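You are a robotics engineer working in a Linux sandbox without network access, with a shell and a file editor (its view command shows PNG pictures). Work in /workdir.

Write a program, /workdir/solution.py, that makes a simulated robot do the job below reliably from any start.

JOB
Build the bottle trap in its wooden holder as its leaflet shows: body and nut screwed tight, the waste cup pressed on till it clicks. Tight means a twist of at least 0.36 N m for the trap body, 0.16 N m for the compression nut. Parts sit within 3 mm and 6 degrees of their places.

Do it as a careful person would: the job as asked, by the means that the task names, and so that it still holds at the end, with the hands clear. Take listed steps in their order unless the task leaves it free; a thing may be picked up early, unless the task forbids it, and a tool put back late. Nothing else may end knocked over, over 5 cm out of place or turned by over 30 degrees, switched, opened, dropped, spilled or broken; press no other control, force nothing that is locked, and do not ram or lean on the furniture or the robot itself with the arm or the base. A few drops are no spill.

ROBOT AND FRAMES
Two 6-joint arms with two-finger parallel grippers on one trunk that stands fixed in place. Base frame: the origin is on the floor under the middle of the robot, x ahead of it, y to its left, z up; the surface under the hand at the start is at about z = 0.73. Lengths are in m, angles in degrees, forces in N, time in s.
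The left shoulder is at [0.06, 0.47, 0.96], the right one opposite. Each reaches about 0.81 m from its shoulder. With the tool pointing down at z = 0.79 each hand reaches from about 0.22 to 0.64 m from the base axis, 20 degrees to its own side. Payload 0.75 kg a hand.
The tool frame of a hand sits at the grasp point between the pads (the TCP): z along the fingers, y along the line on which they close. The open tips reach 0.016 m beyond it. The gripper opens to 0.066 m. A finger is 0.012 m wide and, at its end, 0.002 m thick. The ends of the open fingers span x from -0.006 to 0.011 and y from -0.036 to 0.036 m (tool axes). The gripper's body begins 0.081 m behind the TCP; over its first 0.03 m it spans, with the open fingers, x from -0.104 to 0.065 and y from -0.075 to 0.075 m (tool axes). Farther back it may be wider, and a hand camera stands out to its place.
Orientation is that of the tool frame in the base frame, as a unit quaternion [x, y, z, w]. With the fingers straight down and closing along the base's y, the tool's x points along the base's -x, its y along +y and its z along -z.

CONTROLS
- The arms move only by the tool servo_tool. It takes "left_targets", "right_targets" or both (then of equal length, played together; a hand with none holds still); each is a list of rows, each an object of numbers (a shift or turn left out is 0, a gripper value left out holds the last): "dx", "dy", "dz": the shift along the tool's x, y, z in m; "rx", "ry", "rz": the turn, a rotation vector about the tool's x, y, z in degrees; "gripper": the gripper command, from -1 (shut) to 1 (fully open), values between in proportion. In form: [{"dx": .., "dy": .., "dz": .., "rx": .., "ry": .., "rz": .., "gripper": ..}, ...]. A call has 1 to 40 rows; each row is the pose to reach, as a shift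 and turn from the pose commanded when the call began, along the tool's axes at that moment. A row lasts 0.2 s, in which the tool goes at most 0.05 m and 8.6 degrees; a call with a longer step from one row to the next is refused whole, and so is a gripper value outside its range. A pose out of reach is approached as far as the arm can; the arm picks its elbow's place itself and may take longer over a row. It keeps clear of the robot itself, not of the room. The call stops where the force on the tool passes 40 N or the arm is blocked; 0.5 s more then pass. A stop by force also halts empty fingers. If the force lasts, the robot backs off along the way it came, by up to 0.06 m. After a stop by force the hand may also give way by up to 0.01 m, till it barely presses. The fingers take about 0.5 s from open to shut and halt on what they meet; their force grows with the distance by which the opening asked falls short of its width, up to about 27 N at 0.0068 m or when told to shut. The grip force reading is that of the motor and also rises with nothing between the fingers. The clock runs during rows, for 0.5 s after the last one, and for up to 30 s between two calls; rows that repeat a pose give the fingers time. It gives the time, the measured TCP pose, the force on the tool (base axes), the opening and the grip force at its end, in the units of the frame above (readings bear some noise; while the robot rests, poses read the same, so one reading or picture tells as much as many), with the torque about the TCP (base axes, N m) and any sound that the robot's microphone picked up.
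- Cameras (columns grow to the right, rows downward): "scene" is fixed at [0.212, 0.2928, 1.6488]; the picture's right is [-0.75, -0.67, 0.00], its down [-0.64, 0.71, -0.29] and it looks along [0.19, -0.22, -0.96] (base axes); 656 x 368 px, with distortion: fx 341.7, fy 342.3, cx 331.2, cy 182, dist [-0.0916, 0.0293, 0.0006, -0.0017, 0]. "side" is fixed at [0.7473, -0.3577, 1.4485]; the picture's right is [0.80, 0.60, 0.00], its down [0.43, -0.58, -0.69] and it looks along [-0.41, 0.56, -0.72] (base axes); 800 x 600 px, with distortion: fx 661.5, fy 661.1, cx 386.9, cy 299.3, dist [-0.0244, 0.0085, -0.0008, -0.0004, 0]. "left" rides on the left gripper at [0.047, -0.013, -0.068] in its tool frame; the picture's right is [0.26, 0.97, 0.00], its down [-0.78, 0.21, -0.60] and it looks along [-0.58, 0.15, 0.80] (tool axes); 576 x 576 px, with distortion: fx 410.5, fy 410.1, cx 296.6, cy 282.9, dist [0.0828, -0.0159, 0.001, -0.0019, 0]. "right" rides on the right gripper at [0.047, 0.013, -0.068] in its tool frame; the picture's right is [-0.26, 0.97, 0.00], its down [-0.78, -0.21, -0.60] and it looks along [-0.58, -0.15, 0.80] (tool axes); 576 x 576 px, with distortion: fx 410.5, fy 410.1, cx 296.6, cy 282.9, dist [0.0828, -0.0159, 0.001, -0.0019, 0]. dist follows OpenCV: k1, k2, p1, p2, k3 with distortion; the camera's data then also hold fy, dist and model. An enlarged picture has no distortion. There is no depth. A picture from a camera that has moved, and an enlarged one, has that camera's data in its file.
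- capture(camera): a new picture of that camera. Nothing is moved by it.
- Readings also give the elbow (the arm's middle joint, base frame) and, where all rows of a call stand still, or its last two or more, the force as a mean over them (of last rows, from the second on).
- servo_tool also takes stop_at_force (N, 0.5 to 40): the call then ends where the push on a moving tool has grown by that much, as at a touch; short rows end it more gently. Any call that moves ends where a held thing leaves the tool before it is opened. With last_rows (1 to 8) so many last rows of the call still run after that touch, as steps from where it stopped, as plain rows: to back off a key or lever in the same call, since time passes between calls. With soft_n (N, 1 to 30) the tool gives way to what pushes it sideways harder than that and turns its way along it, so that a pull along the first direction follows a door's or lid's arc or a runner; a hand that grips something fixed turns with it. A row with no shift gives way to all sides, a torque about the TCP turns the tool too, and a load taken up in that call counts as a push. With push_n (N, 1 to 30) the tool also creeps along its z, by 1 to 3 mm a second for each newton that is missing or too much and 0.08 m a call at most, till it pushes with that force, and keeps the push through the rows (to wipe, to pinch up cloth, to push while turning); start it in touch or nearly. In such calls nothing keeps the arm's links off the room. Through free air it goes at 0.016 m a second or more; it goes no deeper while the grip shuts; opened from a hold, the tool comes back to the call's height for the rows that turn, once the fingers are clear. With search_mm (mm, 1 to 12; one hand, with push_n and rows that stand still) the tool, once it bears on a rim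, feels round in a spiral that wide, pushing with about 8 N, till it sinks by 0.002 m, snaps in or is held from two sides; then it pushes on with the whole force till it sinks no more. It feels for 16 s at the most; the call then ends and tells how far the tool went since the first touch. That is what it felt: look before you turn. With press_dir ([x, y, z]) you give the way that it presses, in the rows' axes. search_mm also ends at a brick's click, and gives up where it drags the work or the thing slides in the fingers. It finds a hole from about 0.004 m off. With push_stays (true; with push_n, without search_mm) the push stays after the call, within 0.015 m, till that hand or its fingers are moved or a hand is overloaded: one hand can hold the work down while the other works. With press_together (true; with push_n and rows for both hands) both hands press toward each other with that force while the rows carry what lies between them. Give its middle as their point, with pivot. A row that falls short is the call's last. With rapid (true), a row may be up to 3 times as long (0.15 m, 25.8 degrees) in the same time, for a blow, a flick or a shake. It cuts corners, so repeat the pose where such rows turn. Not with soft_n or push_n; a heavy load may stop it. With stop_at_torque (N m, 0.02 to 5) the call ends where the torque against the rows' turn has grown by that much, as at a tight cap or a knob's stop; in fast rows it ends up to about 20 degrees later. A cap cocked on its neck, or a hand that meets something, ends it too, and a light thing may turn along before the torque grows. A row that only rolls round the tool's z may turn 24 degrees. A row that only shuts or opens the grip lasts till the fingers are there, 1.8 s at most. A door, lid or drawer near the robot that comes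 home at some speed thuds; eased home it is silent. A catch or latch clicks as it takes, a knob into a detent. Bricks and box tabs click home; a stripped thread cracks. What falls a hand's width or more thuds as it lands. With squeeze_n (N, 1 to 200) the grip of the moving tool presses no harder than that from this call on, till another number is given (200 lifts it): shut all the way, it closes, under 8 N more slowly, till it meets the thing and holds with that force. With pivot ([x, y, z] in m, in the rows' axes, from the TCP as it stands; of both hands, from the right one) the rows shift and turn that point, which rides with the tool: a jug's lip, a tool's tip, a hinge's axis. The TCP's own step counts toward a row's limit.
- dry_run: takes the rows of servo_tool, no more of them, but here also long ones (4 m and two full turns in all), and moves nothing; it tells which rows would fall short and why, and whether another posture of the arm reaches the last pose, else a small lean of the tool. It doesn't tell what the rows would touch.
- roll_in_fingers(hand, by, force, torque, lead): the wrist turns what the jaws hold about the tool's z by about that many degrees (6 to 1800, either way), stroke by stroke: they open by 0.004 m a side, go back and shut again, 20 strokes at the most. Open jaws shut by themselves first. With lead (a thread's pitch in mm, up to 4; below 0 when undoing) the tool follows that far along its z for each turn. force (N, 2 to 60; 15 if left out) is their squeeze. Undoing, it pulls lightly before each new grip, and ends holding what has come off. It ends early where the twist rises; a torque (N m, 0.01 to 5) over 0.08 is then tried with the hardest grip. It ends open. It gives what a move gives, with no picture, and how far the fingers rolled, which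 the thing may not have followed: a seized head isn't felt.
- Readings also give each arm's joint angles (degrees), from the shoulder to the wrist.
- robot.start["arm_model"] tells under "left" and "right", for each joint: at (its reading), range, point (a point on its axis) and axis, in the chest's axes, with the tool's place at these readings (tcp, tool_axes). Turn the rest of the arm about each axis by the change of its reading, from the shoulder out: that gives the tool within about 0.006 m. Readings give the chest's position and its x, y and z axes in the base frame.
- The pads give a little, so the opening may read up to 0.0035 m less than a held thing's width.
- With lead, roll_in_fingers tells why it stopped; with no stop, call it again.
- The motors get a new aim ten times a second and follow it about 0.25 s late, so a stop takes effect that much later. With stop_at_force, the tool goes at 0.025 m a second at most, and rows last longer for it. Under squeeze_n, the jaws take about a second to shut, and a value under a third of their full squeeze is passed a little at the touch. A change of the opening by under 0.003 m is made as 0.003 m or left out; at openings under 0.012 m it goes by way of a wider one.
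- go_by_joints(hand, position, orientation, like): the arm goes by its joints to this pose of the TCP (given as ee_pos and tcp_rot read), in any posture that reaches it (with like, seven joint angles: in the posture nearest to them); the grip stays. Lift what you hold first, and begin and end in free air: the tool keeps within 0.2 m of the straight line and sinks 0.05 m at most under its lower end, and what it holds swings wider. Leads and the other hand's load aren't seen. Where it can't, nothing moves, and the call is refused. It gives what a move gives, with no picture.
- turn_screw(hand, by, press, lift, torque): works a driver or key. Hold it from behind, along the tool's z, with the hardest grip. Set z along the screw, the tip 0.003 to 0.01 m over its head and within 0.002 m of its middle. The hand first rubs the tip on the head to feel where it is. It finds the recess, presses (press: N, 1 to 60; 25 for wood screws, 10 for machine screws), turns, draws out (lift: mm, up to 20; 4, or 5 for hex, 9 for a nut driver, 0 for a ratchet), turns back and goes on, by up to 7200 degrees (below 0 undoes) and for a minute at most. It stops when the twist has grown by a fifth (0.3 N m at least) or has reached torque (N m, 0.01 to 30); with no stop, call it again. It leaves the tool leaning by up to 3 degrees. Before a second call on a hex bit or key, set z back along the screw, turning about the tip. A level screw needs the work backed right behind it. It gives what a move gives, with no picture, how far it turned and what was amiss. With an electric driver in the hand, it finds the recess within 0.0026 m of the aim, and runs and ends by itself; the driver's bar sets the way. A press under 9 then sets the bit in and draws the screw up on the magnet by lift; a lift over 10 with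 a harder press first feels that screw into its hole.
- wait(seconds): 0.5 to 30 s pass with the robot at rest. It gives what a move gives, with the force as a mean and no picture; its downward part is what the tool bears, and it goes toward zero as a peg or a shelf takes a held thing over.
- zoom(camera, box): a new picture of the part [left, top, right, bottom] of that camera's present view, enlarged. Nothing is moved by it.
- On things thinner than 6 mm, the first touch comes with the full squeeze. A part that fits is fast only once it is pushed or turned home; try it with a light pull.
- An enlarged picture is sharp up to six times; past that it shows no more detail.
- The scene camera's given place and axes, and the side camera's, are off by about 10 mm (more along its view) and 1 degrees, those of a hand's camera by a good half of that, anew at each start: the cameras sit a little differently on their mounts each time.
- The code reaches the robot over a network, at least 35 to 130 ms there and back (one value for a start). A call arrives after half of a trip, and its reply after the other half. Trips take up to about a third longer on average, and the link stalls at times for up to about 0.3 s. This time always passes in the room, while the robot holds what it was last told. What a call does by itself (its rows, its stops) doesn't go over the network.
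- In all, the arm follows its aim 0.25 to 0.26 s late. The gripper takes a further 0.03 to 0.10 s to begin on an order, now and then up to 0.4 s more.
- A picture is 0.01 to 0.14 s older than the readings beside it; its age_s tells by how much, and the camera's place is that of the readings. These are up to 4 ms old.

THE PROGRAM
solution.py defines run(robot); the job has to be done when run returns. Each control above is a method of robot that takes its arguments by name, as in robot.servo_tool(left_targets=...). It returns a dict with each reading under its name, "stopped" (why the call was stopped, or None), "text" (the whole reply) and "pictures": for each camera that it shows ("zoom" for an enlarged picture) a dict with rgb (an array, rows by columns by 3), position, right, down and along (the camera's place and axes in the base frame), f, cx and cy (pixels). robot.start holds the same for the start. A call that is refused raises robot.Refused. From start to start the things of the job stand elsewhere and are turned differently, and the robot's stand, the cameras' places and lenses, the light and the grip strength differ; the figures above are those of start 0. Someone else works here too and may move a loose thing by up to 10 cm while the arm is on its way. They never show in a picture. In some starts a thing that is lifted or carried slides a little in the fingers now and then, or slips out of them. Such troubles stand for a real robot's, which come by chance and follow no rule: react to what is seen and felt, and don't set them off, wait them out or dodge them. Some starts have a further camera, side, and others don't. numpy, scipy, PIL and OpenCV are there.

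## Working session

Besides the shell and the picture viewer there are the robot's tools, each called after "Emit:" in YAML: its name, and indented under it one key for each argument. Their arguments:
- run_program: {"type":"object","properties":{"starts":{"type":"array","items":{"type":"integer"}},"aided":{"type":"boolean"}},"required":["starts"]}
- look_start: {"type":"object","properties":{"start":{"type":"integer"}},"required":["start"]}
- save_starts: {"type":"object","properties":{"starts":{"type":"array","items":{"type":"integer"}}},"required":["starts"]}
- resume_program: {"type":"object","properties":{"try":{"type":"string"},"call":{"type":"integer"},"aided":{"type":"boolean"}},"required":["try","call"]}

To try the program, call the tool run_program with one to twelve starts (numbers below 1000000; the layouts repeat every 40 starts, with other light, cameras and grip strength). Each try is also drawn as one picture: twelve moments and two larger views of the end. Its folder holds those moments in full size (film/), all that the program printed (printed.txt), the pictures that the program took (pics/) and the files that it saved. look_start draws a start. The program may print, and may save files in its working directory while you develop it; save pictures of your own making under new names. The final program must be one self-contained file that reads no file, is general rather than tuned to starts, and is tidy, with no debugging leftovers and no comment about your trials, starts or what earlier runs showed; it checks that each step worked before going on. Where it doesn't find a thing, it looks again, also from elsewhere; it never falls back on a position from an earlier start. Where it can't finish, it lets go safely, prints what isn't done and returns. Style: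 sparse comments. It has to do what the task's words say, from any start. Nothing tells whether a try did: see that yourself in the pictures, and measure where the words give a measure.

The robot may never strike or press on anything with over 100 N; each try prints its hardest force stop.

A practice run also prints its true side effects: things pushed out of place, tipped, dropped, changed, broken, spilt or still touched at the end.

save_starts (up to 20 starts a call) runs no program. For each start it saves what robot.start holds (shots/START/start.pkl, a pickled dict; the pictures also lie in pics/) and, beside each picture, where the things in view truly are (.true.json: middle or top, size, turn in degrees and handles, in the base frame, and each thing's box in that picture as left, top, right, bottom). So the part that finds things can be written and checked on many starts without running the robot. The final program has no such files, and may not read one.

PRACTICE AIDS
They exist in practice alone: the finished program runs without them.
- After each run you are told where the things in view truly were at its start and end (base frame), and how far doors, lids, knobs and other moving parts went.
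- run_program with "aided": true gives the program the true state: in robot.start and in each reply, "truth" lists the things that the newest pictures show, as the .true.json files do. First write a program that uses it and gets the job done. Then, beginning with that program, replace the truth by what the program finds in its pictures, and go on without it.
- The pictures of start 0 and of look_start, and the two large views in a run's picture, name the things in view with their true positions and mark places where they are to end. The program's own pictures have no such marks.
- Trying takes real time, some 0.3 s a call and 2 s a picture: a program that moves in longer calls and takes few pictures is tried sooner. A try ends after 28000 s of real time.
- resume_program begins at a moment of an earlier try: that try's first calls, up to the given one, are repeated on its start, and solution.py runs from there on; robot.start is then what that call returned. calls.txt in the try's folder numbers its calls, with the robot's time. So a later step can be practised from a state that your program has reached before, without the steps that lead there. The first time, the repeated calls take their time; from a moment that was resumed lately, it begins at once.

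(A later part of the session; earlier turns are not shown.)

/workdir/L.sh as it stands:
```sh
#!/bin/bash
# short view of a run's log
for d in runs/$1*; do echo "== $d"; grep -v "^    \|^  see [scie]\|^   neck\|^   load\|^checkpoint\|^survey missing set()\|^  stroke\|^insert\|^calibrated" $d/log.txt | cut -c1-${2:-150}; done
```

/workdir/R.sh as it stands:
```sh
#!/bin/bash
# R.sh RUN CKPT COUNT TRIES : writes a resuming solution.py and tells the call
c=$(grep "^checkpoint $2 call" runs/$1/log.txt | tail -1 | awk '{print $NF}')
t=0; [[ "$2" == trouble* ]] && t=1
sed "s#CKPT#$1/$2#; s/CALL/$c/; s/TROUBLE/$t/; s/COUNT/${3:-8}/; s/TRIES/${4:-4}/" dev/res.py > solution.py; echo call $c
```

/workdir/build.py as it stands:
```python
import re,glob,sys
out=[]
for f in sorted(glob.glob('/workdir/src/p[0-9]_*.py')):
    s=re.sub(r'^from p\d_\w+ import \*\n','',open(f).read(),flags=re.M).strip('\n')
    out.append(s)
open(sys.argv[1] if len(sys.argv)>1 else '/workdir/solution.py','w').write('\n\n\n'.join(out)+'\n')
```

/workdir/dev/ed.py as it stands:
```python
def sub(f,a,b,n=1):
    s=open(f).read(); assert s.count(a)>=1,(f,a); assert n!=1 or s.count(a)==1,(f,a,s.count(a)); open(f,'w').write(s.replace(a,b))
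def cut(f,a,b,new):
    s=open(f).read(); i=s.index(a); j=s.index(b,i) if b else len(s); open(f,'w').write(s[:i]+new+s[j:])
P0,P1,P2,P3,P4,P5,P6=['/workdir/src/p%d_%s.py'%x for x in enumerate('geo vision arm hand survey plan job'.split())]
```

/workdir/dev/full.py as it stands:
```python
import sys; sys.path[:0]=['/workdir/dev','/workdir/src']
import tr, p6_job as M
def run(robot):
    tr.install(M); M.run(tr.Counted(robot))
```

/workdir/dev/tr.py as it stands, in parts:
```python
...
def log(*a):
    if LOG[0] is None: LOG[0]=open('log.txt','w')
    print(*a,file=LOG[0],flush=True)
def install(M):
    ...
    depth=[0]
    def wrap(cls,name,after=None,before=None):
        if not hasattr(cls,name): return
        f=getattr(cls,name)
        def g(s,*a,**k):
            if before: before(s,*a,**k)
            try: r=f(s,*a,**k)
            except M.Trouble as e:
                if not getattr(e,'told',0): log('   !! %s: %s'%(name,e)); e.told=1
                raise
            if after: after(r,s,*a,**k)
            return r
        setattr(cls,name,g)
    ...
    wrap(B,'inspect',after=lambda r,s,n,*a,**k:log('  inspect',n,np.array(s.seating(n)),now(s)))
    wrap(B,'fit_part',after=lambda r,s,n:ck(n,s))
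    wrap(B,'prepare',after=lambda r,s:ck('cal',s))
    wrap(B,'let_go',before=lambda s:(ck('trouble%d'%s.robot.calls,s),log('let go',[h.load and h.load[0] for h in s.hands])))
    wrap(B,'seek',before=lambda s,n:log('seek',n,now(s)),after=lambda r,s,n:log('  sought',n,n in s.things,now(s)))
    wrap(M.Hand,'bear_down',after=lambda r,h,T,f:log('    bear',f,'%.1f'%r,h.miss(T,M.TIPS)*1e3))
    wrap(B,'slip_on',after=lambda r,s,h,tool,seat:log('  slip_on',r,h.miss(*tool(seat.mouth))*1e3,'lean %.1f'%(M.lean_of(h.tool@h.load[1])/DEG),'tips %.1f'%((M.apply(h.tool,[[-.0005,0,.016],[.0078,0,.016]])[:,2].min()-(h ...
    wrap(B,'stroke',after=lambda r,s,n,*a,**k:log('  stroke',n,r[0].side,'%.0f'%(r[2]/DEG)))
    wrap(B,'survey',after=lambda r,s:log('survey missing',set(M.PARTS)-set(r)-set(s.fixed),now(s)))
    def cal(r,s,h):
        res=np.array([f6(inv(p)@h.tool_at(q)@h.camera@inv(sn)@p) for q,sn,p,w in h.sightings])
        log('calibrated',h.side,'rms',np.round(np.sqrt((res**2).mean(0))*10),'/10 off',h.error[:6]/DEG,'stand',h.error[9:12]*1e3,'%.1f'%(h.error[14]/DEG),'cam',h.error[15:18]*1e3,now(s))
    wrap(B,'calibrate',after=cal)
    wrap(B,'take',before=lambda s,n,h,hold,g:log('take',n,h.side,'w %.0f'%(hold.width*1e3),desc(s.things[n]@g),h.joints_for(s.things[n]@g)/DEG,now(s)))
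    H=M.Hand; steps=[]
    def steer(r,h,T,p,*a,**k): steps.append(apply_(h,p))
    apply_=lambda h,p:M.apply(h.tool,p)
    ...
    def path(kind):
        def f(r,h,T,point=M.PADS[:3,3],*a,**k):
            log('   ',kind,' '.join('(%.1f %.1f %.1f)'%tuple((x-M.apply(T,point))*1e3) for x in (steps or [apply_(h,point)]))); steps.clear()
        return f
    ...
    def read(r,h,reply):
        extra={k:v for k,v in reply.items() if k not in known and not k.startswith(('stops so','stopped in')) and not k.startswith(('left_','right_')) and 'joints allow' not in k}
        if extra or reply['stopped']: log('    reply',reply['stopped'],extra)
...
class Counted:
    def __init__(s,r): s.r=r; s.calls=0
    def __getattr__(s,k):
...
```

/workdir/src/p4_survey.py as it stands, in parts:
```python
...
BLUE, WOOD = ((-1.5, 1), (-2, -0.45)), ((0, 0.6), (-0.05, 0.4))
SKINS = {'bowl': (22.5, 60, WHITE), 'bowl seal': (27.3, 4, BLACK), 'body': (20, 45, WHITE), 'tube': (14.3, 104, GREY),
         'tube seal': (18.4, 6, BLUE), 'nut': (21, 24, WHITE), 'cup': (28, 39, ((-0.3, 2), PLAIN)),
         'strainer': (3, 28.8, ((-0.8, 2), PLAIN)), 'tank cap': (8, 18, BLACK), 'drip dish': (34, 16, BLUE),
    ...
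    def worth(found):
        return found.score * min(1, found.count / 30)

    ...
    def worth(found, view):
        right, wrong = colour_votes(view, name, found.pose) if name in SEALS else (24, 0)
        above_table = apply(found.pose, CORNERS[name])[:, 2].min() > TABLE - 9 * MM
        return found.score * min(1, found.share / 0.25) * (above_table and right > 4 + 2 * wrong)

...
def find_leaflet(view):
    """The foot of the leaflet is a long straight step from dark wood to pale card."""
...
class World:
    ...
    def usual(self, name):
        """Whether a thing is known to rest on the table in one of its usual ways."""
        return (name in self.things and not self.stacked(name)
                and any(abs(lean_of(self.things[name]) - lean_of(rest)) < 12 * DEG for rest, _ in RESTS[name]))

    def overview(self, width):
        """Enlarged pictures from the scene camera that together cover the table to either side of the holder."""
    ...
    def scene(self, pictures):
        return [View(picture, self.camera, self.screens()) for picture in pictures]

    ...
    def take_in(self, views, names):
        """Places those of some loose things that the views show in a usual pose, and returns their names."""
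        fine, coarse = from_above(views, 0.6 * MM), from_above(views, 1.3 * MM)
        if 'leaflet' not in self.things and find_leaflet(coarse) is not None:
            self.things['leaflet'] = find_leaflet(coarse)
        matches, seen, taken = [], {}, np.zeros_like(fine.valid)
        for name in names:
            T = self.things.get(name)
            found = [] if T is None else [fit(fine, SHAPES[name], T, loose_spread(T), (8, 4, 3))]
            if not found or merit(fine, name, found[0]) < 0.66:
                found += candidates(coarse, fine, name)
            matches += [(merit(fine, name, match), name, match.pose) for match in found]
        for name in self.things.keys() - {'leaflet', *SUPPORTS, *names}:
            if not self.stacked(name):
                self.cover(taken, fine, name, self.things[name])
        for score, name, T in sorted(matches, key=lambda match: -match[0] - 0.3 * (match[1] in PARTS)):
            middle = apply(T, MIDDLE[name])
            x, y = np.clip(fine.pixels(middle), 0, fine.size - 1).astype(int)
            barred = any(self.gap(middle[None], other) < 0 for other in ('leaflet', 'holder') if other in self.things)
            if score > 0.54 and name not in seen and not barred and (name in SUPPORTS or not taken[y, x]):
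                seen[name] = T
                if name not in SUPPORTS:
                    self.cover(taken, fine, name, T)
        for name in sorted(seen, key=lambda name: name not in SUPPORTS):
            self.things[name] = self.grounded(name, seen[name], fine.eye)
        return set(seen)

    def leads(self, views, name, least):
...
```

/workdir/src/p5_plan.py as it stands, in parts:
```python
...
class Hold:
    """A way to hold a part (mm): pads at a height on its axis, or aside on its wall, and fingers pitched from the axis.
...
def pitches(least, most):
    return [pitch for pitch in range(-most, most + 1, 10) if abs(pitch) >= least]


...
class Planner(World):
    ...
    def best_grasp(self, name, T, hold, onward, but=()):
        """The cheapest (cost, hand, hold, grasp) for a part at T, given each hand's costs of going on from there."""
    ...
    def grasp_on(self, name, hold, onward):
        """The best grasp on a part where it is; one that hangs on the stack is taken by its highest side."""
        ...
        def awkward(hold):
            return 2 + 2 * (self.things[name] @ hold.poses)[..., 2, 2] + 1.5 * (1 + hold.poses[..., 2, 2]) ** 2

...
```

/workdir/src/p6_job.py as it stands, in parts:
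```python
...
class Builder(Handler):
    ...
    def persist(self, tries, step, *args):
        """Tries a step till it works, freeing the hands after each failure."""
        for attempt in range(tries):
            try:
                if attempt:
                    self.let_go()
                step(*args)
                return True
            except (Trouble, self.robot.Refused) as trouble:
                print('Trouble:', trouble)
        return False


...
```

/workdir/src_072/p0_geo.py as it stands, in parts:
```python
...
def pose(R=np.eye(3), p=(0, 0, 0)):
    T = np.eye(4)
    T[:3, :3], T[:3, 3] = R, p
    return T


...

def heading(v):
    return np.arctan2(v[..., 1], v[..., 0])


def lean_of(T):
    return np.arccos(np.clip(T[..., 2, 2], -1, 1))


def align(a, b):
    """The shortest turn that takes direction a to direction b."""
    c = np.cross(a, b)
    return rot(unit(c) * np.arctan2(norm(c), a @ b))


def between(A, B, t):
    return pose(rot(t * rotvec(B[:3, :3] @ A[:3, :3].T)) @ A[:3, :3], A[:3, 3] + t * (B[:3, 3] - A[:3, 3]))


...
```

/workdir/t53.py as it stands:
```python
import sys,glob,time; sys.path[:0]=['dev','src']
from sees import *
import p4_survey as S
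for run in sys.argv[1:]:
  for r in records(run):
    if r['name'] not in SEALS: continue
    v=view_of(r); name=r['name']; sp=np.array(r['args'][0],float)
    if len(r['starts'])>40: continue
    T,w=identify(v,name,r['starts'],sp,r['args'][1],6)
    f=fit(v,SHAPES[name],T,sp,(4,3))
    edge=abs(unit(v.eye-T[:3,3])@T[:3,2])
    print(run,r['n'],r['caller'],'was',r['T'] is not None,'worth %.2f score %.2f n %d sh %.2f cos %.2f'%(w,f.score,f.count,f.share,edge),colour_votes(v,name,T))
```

```bash
cd /workdir; sed -i "s/'bowl seal': (27.3, 4, BLACK)/'bowl seal': (27.3, 2, BLACK)/; s/'tube seal': (18.4, 6, BLUE)/'tube seal': (18.4, 3, BLUE)/" src/p4_survey.py; python t53.py 076_start41 | sed 's/np.int64//g'; cat t27.py
```

```text
076_start41 3 examine was False worth 0.00 score 0.57 n 141 sh 0.54 cos 0.70 ((1), (10))
076_start41 4 examine was False worth 0.00 score 0.75 n 106 sh 0.16 cos 0.86 ((0), (0))
076_start41 5 examine was False worth 0.00 score 0.76 n 46 sh 0.18 cos 0.86 ((0), (0))
076_start41 7 spot was True worth 0.60 score 0.60 n 264 sh 0.63 cos 0.07 ((14), (0))
076_start41 8 spot was False worth 0.61 score 0.65 n 83 sh 0.49 cos 0.06 ((12), (0))
076_start41 9 examine was True worth 0.58 score 0.59 n 273 sh 0.51 cos 0.17 ((13), (1))
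076_start41 10 spot was True worth 0.51 score 0.52 n 292 sh 0.70 cos 0.09 ((16), (0))
076_start41 11 spot was False worth 0.65 score 0.65 n 244 sh 0.56 cos 0.11 ((13), (0))
076_start41 12 examine was False worth 0.64 score 0.63 n 103 sh 0.64 cos 0.06 ((15), (0))
076_start41 13 examine was True worth 0.63 score 0.64 n 418 sh 0.71 cos 0.27 ((18), (0))
076_start41 14 spot was True worth 0.63 score 0.58 n 225 sh 0.56 cos 0.06 ((13), (0))
076_start41 15 spot was False worth 0.30 score 0.31 n 73 sh 0.61 cos 0.02 ((13), (1))
076_start41 16 examine was False worth 0.00 score 0.60 n 37 sh 0.17 cos 0.37 ((0), (0))
076_start41 17 examine was False worth 0.00 score 0.66 n 64 sh 0.24 cos 0.85 ((1), (0))
076_start41 18 examine was False worth 0.00 score 0.43 n 209 sh 0.79 cos 0.78 ((6), (13))
076_start41 22 examine was False worth 0.00 score 0.55 n 57 sh 0.22 cos 0.81 ((4), (4))
076_start41 23 examine was False worth 0.00 score 0.68 n 48 sh 0.19 cos 0.82 ((0), (0))
076_start41 24 examine was False worth 0.00 score 0.60 n 125 sh 0.48 cos 0.72 ((3), (6))
076_start41 26 spot was True worth 0.53 score 0.53 n 265 sh 0.64 cos 0.06 ((15), (0))
076_start41 27 spot was True worth 0.57 score 0.58 n 256 sh 0.62 cos 0.06 ((15), (0))
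076_start41 28 check_load was False worth 0.66 score 0.66 n 70 sh 0.41 cos 0.07 ((11), (1))
import sys,pickle,time; sys.path[:0]=['/workdir/dev',sys.argv[2] if len(sys.argv)>2 else '/workdir/src']
from p4_survey import *
np.set_printoptions(precision=1,suppress=True,linewidth=170)
from util import truth
N={'bowl':'trap bowl','body':'trap body','tube':'inlet tube','nut':'compression nut','cup':'waste cup','strainer':'basket strainer','leaflet':'trap leaflet'}
class R: pass
for s in eval(sys.argv[1]):
    out,r,st=pickle.load(open(f'runs/033_start{s}/tiles.pkl','rb')); pics=[z for b,z in out]
    R.start=st; w=World(R); w.overview=lambda x:pics
    t=time.time(); seen=w.first_survey(); t1=time.time()-t
    th=truth(s); th.update({t['name']:t for t in r['truth']})
    d={n:apply(T,MIDDLE[n])-th[N.get(n,n)]['centre'] for n,T in w.things.items() if N.get(n,n) in th}
    m=np.median(list(d.values()),0)
    views=[View(p,w.camera) for p in pics]; fine=from_above(views,.6*MM); coarse=from_above(views,1.3*MM); o=[]
    for n in PARTS:
        c=[(merit(fine,n,f),norm((apply(f.pose,MIDDLE[n])-apply(w.things[n],MIDDLE[n]))[:2])<0.012) for f in candidates(coarse,fine,n)]
        o.append('%s %.2f/%.2f'%(n,max([a for a,b in c if b]+[0]),max([a for a,b in c if not b]+[0])))
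    print(s,'%.1f'%t1,'miss',set(SHAPES)-set(w.things),{n:np.round((x-m)*1e3).tolist() for n,x in d.items() if norm(x-m)>.005},' '.join(o))
```

```bash
cd /workdir; python t27.py 'range(10)' 2>&1 | cut -c1-260; ./R.sh 075_start41 trouble217 8 10; cat dev/res.py
```

```text
0 5.2 miss set() {} bowl 0.74/0.39 bowl seal 0.96/0.37 body 0.77/0.66 tube 0.78/0.48 tube seal 0.88/0.42 nut 0.76/0.40 cup 0.85/0.49 strainer 0.92/0.64
1 5.1 miss set() {} bowl 0.77/0.33 bowl seal 0.93/0.53 body 0.79/0.68 tube 0.81/0.44 tube seal 0.84/0.35 nut 0.80/0.34 cup 0.83/0.46 strainer 0.92/0.51
2 5.2 miss set() {} bowl 0.73/0.31 bowl seal 0.91/0.34 body 0.75/0.34 tube 0.83/0.51 tube seal 0.88/0.37 nut 0.77/0.45 cup 0.86/0.47 strainer 0.90/0.54
3 5.0 miss set() {'nut': [5.0, 3.0, 0.0], 'drip dish': [-6.0, -1.0, -0.0], 'tank cap': [-6.0, 2.0, -0.0], 'bristle head': [-5.0, 1.0, 0.0], 'soap tank': [-7.0, -5.0, -0.0]} bowl 0.73/0.40 bowl seal 0.92/0.36 body 0.76/0.39 tube 0.77/0.50 tube seal 0.94/0.38 nu
4 5.1 miss set() {} bowl 0.71/0.37 bowl seal 0.97/0.45 body 0.77/0.68 tube 0.80/0.43 tube seal 0.90/0.40 nut 0.74/0.32 cup 0.79/0.56 strainer 0.92/0.55
5 4.9 miss set() {} bowl 0.75/0.43 bowl seal 0.98/0.39 body 0.76/0.33 tube 0.79/0.45 tube seal 0.97/0.36 nut 0.78/0.52 cup 0.82/0.58 strainer 0.85/0.57
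6 5.1 miss set() {'cup': [-5.0, -3.0, 0.0], 'tube': [-1.0, -5.0, 3.0], 'drip dish': [6.0, 1.0, -0.0], 'tank cap': [5.0, -4.0, -0.0], 'bristle head': [6.0, -1.0, 0.0]} bowl 0.74/0.31 bowl seal 0.92/0.34 body 0.66/0.32 tube 0.82/0.48 tube seal 0.82/0.36 nut 0.77
7 5.4 miss set() {} bowl 0.85/0.42 bowl seal 0.98/0.50 body 0.81/0.52 tube 0.82/0.51 tube seal 0.91/0.40 nut 0.79/0.55 cup 0.85/0.70 strainer 0.90/0.59
8 5.2 miss set() {'leaflet': [4.0, -7.0, -1.0]} bowl 0.79/0.38 bowl seal 0.97/0.41 body 0.71/0.61 tube 0.80/0.39 tube seal 0.90/0.42 nut 0.75/0.46 cup 0.83/0.63 strainer 0.95/0.52
9 5.1 miss set() {} bowl 0.74/0.45 bowl seal 0.98/0.35 body 0.75/0.36 tube 0.80/0.50 tube seal 0.96/0.41 nut 0.79/0.39 cup 0.86/0.54 strainer 0.91/0.59
call 217
import sys; sys.path[:0]=['/workdir/dev','/workdir/src']
import tr, p6_job as M
def run(robot):
    tr.install(M); robot=tr.Counted(robot); robot.calls=CALL
    job=tr.load('/workdir/runs/CKPT.pkl',robot)
    if TROUBLE: job.persist(2,job.let_go)
    for name in [n for n in M.PARTS if n not in job.fixed][:COUNT]:
        if not job.persist(TRIES,job.fit_part,name): print('failed',name); break
```

```bash
cd /workdir; ./R.sh 075_start41 trouble217 1 10; ls runs/075_start41 | grep -v "^d[0-9]" | head -30; grep -n "217" runs/075_start41/calls.txt | head
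```

```text
call 217
bowl.pkl
cal.pkl
calls.txt
film
film.png
log.txt
moves.pkl
pics
printed.txt
sees.pkl
solution.py
trouble1080.pkl
trouble115.pkl
trouble1287.pkl
trouble1494.pkl
trouble1696.pkl
trouble1761.pkl
trouble1979.pkl
trouble217.pkl
trouble456.pkl
trouble679.pkl
trouble882.pkl
104:104 217.2 s servo_tool
217:217 344.0 s capture
1007:1007 1217.3 s servo_tool
1217:1217 1437.0 s zoom
1928:1928 2170.9 s servo_tool
1929:1929 2173.2 s servo_tool
1930:1930 2179.0 s servo_tool
1931:1931 2179.8 s go_by_joints
1932:1932 2179.8 s zoom
1933:1933 2179.9 s zoom
```

Emit:
resume_program:
  try: "075_start41"
  call: 217
  aided: true

```text
start 41: the program ran to its end; ended at 597 s after 191 calls; force stops 0; side effects: none; picture: runs/078_start41/film.png
truly, at the start (base frame, m): trap bowl middle [0.607, -0.086, 0.76], turned -13.0 degrees; bowl seal middle [0.347, -0.006, 0.746], turned -80.0 degrees; inlet tube middle [0.395, -0.231, 0.782], turned 7.0 degrees; tube seal middle [0.361, -0.084, 0.747], turned -80.0 degrees; basket strainer middle [0.367, 0.097, 0.744], turned 102.0 degrees; trap body middle [0.595, 0.13, 0.756], turned 166.0 degrees; compression nut middle [0.478, 0.092, 0.742], turned 161.0 degrees; waste cup middle [0.581, -0.261, 0.749], turned 91.0 degrees; seal rest middle [0.353, -0.04, 0.737], turned 10.0 degrees; tube stand middle [0.575, -0.185, 0.747], turned -90.0 degrees; soap tank middle [0.36, 0.26, 0.753], turned -90.0 degrees; drip dish middle [0.445, 0.26, 0.738], turned -90.0 degrees; bristle head middle [0.54, 0.26, 0.749], turned -90.0 degrees; tank cap middle [0.615, 0.26, 0.739], turned -90.0 degrees
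truly, at the end (base frame, m): trap bowl middle [0.485, -0.06, 0.768], turned 90.0 degrees; bowl seal middle [0.484, -0.06, 0.784], turned -26.0 degrees; inlet tube middle [0.395, -0.231, 0.782], turned 7.0 degrees; tube seal middle [0.361, -0.084, 0.747], turned -80.0 degrees; basket strainer middle [0.367, 0.097, 0.744], turned 102.0 degrees; trap body middle [0.595, 0.13, 0.756], turned 166.0 degrees; compression nut middle [0.478, 0.092, 0.742], turned 161.0 degrees; waste cup middle [0.581, -0.261, 0.749], turned 91.0 degrees; seal rest middle [0.353, -0.04, 0.737], turned 10.0 degrees; tube stand middle [0.575, -0.185, 0.747], turned -90.0 degrees; drip dish middle [0.445, 0.26, 0.738], turned -90.0 degrees; trap leaflet middle [0.809, -0.07, 0.863], turned -86.0 degrees; bristle head middle [0.54, 0.26, 0.749], turned -90.0 degrees; soap tank middle [0.36, 0.26, 0.753], turned -90.0 degrees; tank cap middle [0.615, 0.26, 0.739], turned -90.0 degrees; green tea towel middle [0.451, 0.609, 0.754], its own corners [[0.445, 0.627, 0.733], [0.539, 0.499, 0.745], [0.37, 0.534, 0.733], [0.411, 0.742, 0.733]], 23% lying open
```

```bash
cd /workdir; ./L.sh 078 170; grep "see FAIL" runs/078_start41/log.txt | wc -l
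```

```text
== runs/078_start41
let go [None, 'bowl seal']
survey missing {'bowl seal'} t=354 c=233
seek bowl seal t=354 c=233
  see FAIL examine bowl seal 0.40 116 #1
  see FAIL examine bowl seal 0.36 161 #2
  see FAIL examine bowl seal 0.75 62 #3
  see FAIL examine bowl seal 0.65 74 #4
  see FAIL examine bowl seal 0.72 66 #5
   !! inspect: the bowl seal is not where it should be
  see FAIL examine bowl seal 0.89 47 #6
  sought bowl seal True t=425 c=273
take bowl seal right w 4 lean 23 [-46.5  44.2  71.3   8.7  43.1  74.9] t=425 c=273
set down bowl seal t=461 c=294
survey missing {'bowl seal'} t=496 c=322
seek bowl seal t=496 c=322
  sought bowl seal True t=504 c=338
take bowl seal right w 4 lean 10 [-28.7  27.1 122.2  -2.   41.1  -7. ] t=504 c=338
  inspect bowl seal [51.4  1.2 14. ] t=568 c=387
  inspect bowl seal [43.7  1.7  0. ] t=597 c=408
6
```

```bash
cd /workdir; cp -r src src_078; python build.py /tmp/built.py; awk 'length>120{print FILENAME":"FNR": "length": "$0}' src/p*.py; python -m pyflakes /tmp/built.py 2>&1 | head; python --version; python - <<'E'
import re,ast
s=open('/tmp/built.py').read(); t=ast.parse(s)
names=set()
for n in ast.walk(t):
    if isinstance(n,(ast.FunctionDef,ast.ClassDef)): names.add(n.name)
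    if isinstance(n,ast.Name) and isinstance(n.ctx,ast.Store): names.add(n.id)
    if isinstance(n,ast.Attribute) and isinstance(n.ctx,ast.Store): names.add(n.attr)
    if isinstance(n,ast.arg): names.add(n.arg)
    if isinstance(n,ast.alias): names.add(n.asname or n.name)
for n in sorted(names):
    if len(re.findall(r'\b%s\b'%n,s))<2: print('once',n)
E
grep -n "#" /tmp/built.py | grep -v "^[0-9]*:# ---"
```

```text
src/p1_vision.py:159: 122:                    [(27.15, 20.7), (29.1, 39.9), (29.1, 43.9), (24.5, 43.9), (24.5, 59), (23.4, 60), (21, 60), (21, 22)]),
src/p1_vision.py:170: 124:                    [(15.9, 0.3), (16.1, 65.3), (19.8, 65.3), (19.9, 67.6), (16, 68), (16, 104), (15.2, 105), (12.9, 105)])],
src/p1_vision.py:172: 121:     'nut': [Lathe([(22.4, 0), (26.6, 0), (26.6, 23.3), (26.1, 24), (17.3, 24), (16.7, 23.4), (16.7, 20.7), (22.4, 20.7)],
src/p1_vision.py:227: 128:         rgb, valid = (cv2.resize(image, tuple(size.tolist()), interpolation=cv2.INTER_AREA) for image in (self.rgb, self.valid))
src/p2_arm.py:11: 136:     SPREAD = np.r_[np.array([0.5, 0.5, 0.5, 3, 1.5, 1]) * DEG, [0.3 * DEG] * 3, 20 * MM, 20 * MM, 6 * MM, 0.1 * DEG, 0.1 * DEG, 2 * DEG,
src/p4_survey.py:127: 126:     matches = sorted((search(rough, shape, T, spread, span, count=2) for T in starts), key=lambda found: -worth(found, rough))
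src/p4_survey.py:213: 127:         return self.take_in(self.scene(self.overview(0.36)), [name for name in LOOSE if name not in PARTS or self.usual(name)])
src/p5_plan.py:38: 123: HOLDS = {'bowl': [Hold(51.5, 49, range(20, 71, 10)), Hold(51.5, 49, range(-70, 11, 10)), Hold(30, 54.3, pitches(90, 150))],
src/p5_plan.py:46: 124:          'strainer': [Hold(23.5, 13.7, pitches(0, 40)), Hold(24.5, 13.7, pitches(50, 90)), Hold(5.6, 47, pitches(70, 130))]}
src/p5_plan.py:174: 121:         return self.best_grasp(name, T, hold, [cost + (heights.max(1, keepdims=True) - heights) / MM for cost in onward],
src/p5_plan.py:185: 122:         return min((self.grasp_on(name, hold, [awkward(hold)] * 2) for hold in HOLDS[name]), key=lambda option: option[0])
src/p5_plan.py:235: 121:                 cost = self.costs(hand, places @ grasp, opening, [name], BACK) + drop / MM + max(0, 2 - room / (20 * MM))
src/p6_job.py:353: 121:         """A part's height on the thing that it goes onto and how far it is off the axis (mm), and its tilt (degrees)."""
src/p6_job.py:401: 123:         cost, hand, _, grasp = self.best_grasp(name, T, hold, [askew + (hold.pitches[:, None] / (20 * DEG)) ** 2] * 2, but)
python3.13: No module named pyflakes
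Python 3.13.15
once align
once wrap
99:# Sizes are given in mm. A shape is a list of solids; each yields edge points and blocks rays.
423:    weakest = (hits @ ways / np.maximum(ways.sum(0), 0.15 * len(hits))).min()  # one straight edge alone is no match
464:    # joint offsets, sag, base shift and turn, camera shift and turn
490:    # kinematics
564:    # readings
578:    # motion
794:# The usual ways in which a thing rests on the table, each with the turn after which it looks the same.
809:# A circle (radius, height) on each thing, and how much lighter and how much redder than the table it is there.
1082:# The first hold of each part is the one by which it is fitted; the others serve to set it down elsewhere.
1093:# Other leans (degrees) in which a part can be let go, so that it ends upright or on its side.
1101:# Each part's place: the thing it goes onto, and the heights on that thing (mm) at which the part's foot is
1102:# when the two meet, when it comes to rest, and when it is home.
1109:# The leaflet has the outlet on the right, and the body gets tight 913 degrees after its thread takes.
1551:        self.failures.append(self.things[name] @ grasp)  # until it has worked
1647:                self.examine(name, [self.things[name]], spread_of(4, 2), 12 * MM)  # its hexagon shows only from aside
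```

```bash
cd /workdir; cat > e.py <<'E'
import sys,re; sys.path[:0]=['dev']
from ed import *
cut(P0,"def wrap(","def heading(","")
cut(P0,"def align(","def between(","")
sub(P1,"""                   [(27.15, 20.7), (29.1, 39.9), (29.1, 43.9), (24.5, 43.9), (24.5, 59), (23.4, 60), (21, 60), (21, 22)]),""",
"""                   [(27.15, 20.7), (29.1, 39.9), (29.1, 43.9), (24.5, 43.9), (24.5, 59), (23.4, 60), (21, 60),
                    (21, 22)]),""")
sub(P1,"""(16, 68), (16, 104), (15.2, 105), (12.9, 105)])],""","""(16, 68), (16, 104), (15.2, 105),
                    (12.9, 105)])],""")
sub(P1,"""(16.7, 23.4), (16.7, 20.7), (22.4, 20.7)],""","""(16.7, 23.4), (16.7, 20.7),
                   (22.4, 20.7)],""")
sub(P1,"""interpolation=cv2.INTER_AREA) for image in (self.rgb, self.valid))""","""interpolation=cv2.INTER_AREA)
                      for image in (self.rgb, self.valid))""")
cut(P2,"    SPREAD = np.r_","    def __init__","""    SPREAD = np.r_[np.array([0.5, 0.5, 0.5, 3, 1.5, 1]) * DEG, [0.3 * DEG] * 3,
                   np.array([20, 20, 6]) * MM, np.array([0.1, 0.1, 2]) * DEG, [0.5 * MM] * 3, [0.4 * DEG] * 3]

""")
sub(P4,"""for T in starts), key=lambda found: -worth(found, rough))""","""for T in starts),
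                     key=lambda found: -worth(found, rough))""")
sub(P4,"""        return self.take_in(self.scene(self.overview(0.36)), [name for name in LOOSE if name not in PARTS or self.usual(name)])""",
"""        self.take_in(self.scene(self.overview(0.36)), [name for name in LOOSE if name not in PARTS or self.usual(name)])""")
sub(P4,"""        return set(seen)\n""","")
sub(P4,"""show in a usual pose, and returns their names.""","""show in a usual pose.""")
sub(P4,"""        if 'leaflet' not in self.things and find_leaflet(coarse) is not None:
            self.things['leaflet'] = find_leaflet(coarse)""","""        if 'leaflet' not in self.things and (leaflet := find_leaflet(coarse)) is not None:
            self.things['leaflet'] = leaflet""")
sub(P5,"""Hold(51.5, 49, range(-70, 11, 10)), Hold(30,""","""Hold(51.5, 49, range(-70, 11, 10)),
                  Hold(30,""")
sub(P5,"""Hold(24.5, 13.7, pitches(50, 90)), Hold(5.6,""","""Hold(24.5, 13.7, pitches(50, 90)),
                      Hold(5.6,""")
sub(P5,"""        return self.best_grasp(name, T, hold, [cost + (heights.max(1, keepdims=True) - heights) / MM for cost in onward],
                               [SEATS[name].on])""","""        below = (heights.max(1, keepdims=True) - heights) / MM
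        return self.best_grasp(name, T, hold, [cost + below for cost in onward], [SEATS[name].on])""")
sub(P5,"""        return min((self.grasp_on(name, hold, [awkward(hold)] * 2) for hold in HOLDS[name]), key=lambda option: option[0])""",
"""        options = [self.grasp_on(name, hold, [awkward(hold)] * 2) for hold in HOLDS[name]]
        return min(options, key=lambda option: option[0])""")
sub(P5,""" + drop / MM + max(0, 2 - room / (20 * MM))
                cost += lean_of(rest) + 4""",""" + drop / MM
                cost += max(0, 2 - room / (20 * MM)) + lean_of(rest) + 4""")
sub(P6,"""A part's height on the thing that it goes onto and how far it is off the axis (mm), and its tilt (degrees).""",
"""A part's height on the thing under it and its distance from the axis (mm), and its tilt (degrees).""")
sub(P6,"""        cost, hand, _, grasp = self.best_grasp(name, T, hold, [askew + (hold.pitches[:, None] / (20 * DEG)) ** 2] * 2, but)""",
"""        awkward = askew + (hold.pitches[:, None] / (20 * DEG)) ** 2
        cost, hand, _, grasp = self.best_grasp(name, T, hold, [awkward] * 2, but)""")
sub(P6,"""            except (Trouble, self.robot.Refused) as trouble:
                print('Trouble:', trouble)""","""            except Exception as trouble:
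                print('%s: %s' % (type(trouble).__name__, trouble))""")
sub('dev/tr.py',"""    wrap(B,'survey',after=lambda r,s:log('survey missing',set(M.PARTS)-set(r)-set(s.fixed),now(s)))""",
"""    wrap(B,'survey',after=lambda r,s:log('survey missing',set(M.PARTS)-set(s.things),now(s)))""")
E
python e.py; awk 'length>120{print FILENAME":"FNR": "length": "$0}' src/p*.py; grep -n "wrap(\|align(" src/*.py dev/*.py | grep -v "dev/tr.py" | head; cp dev/full.py solution.py
```

```text
(no output)
```

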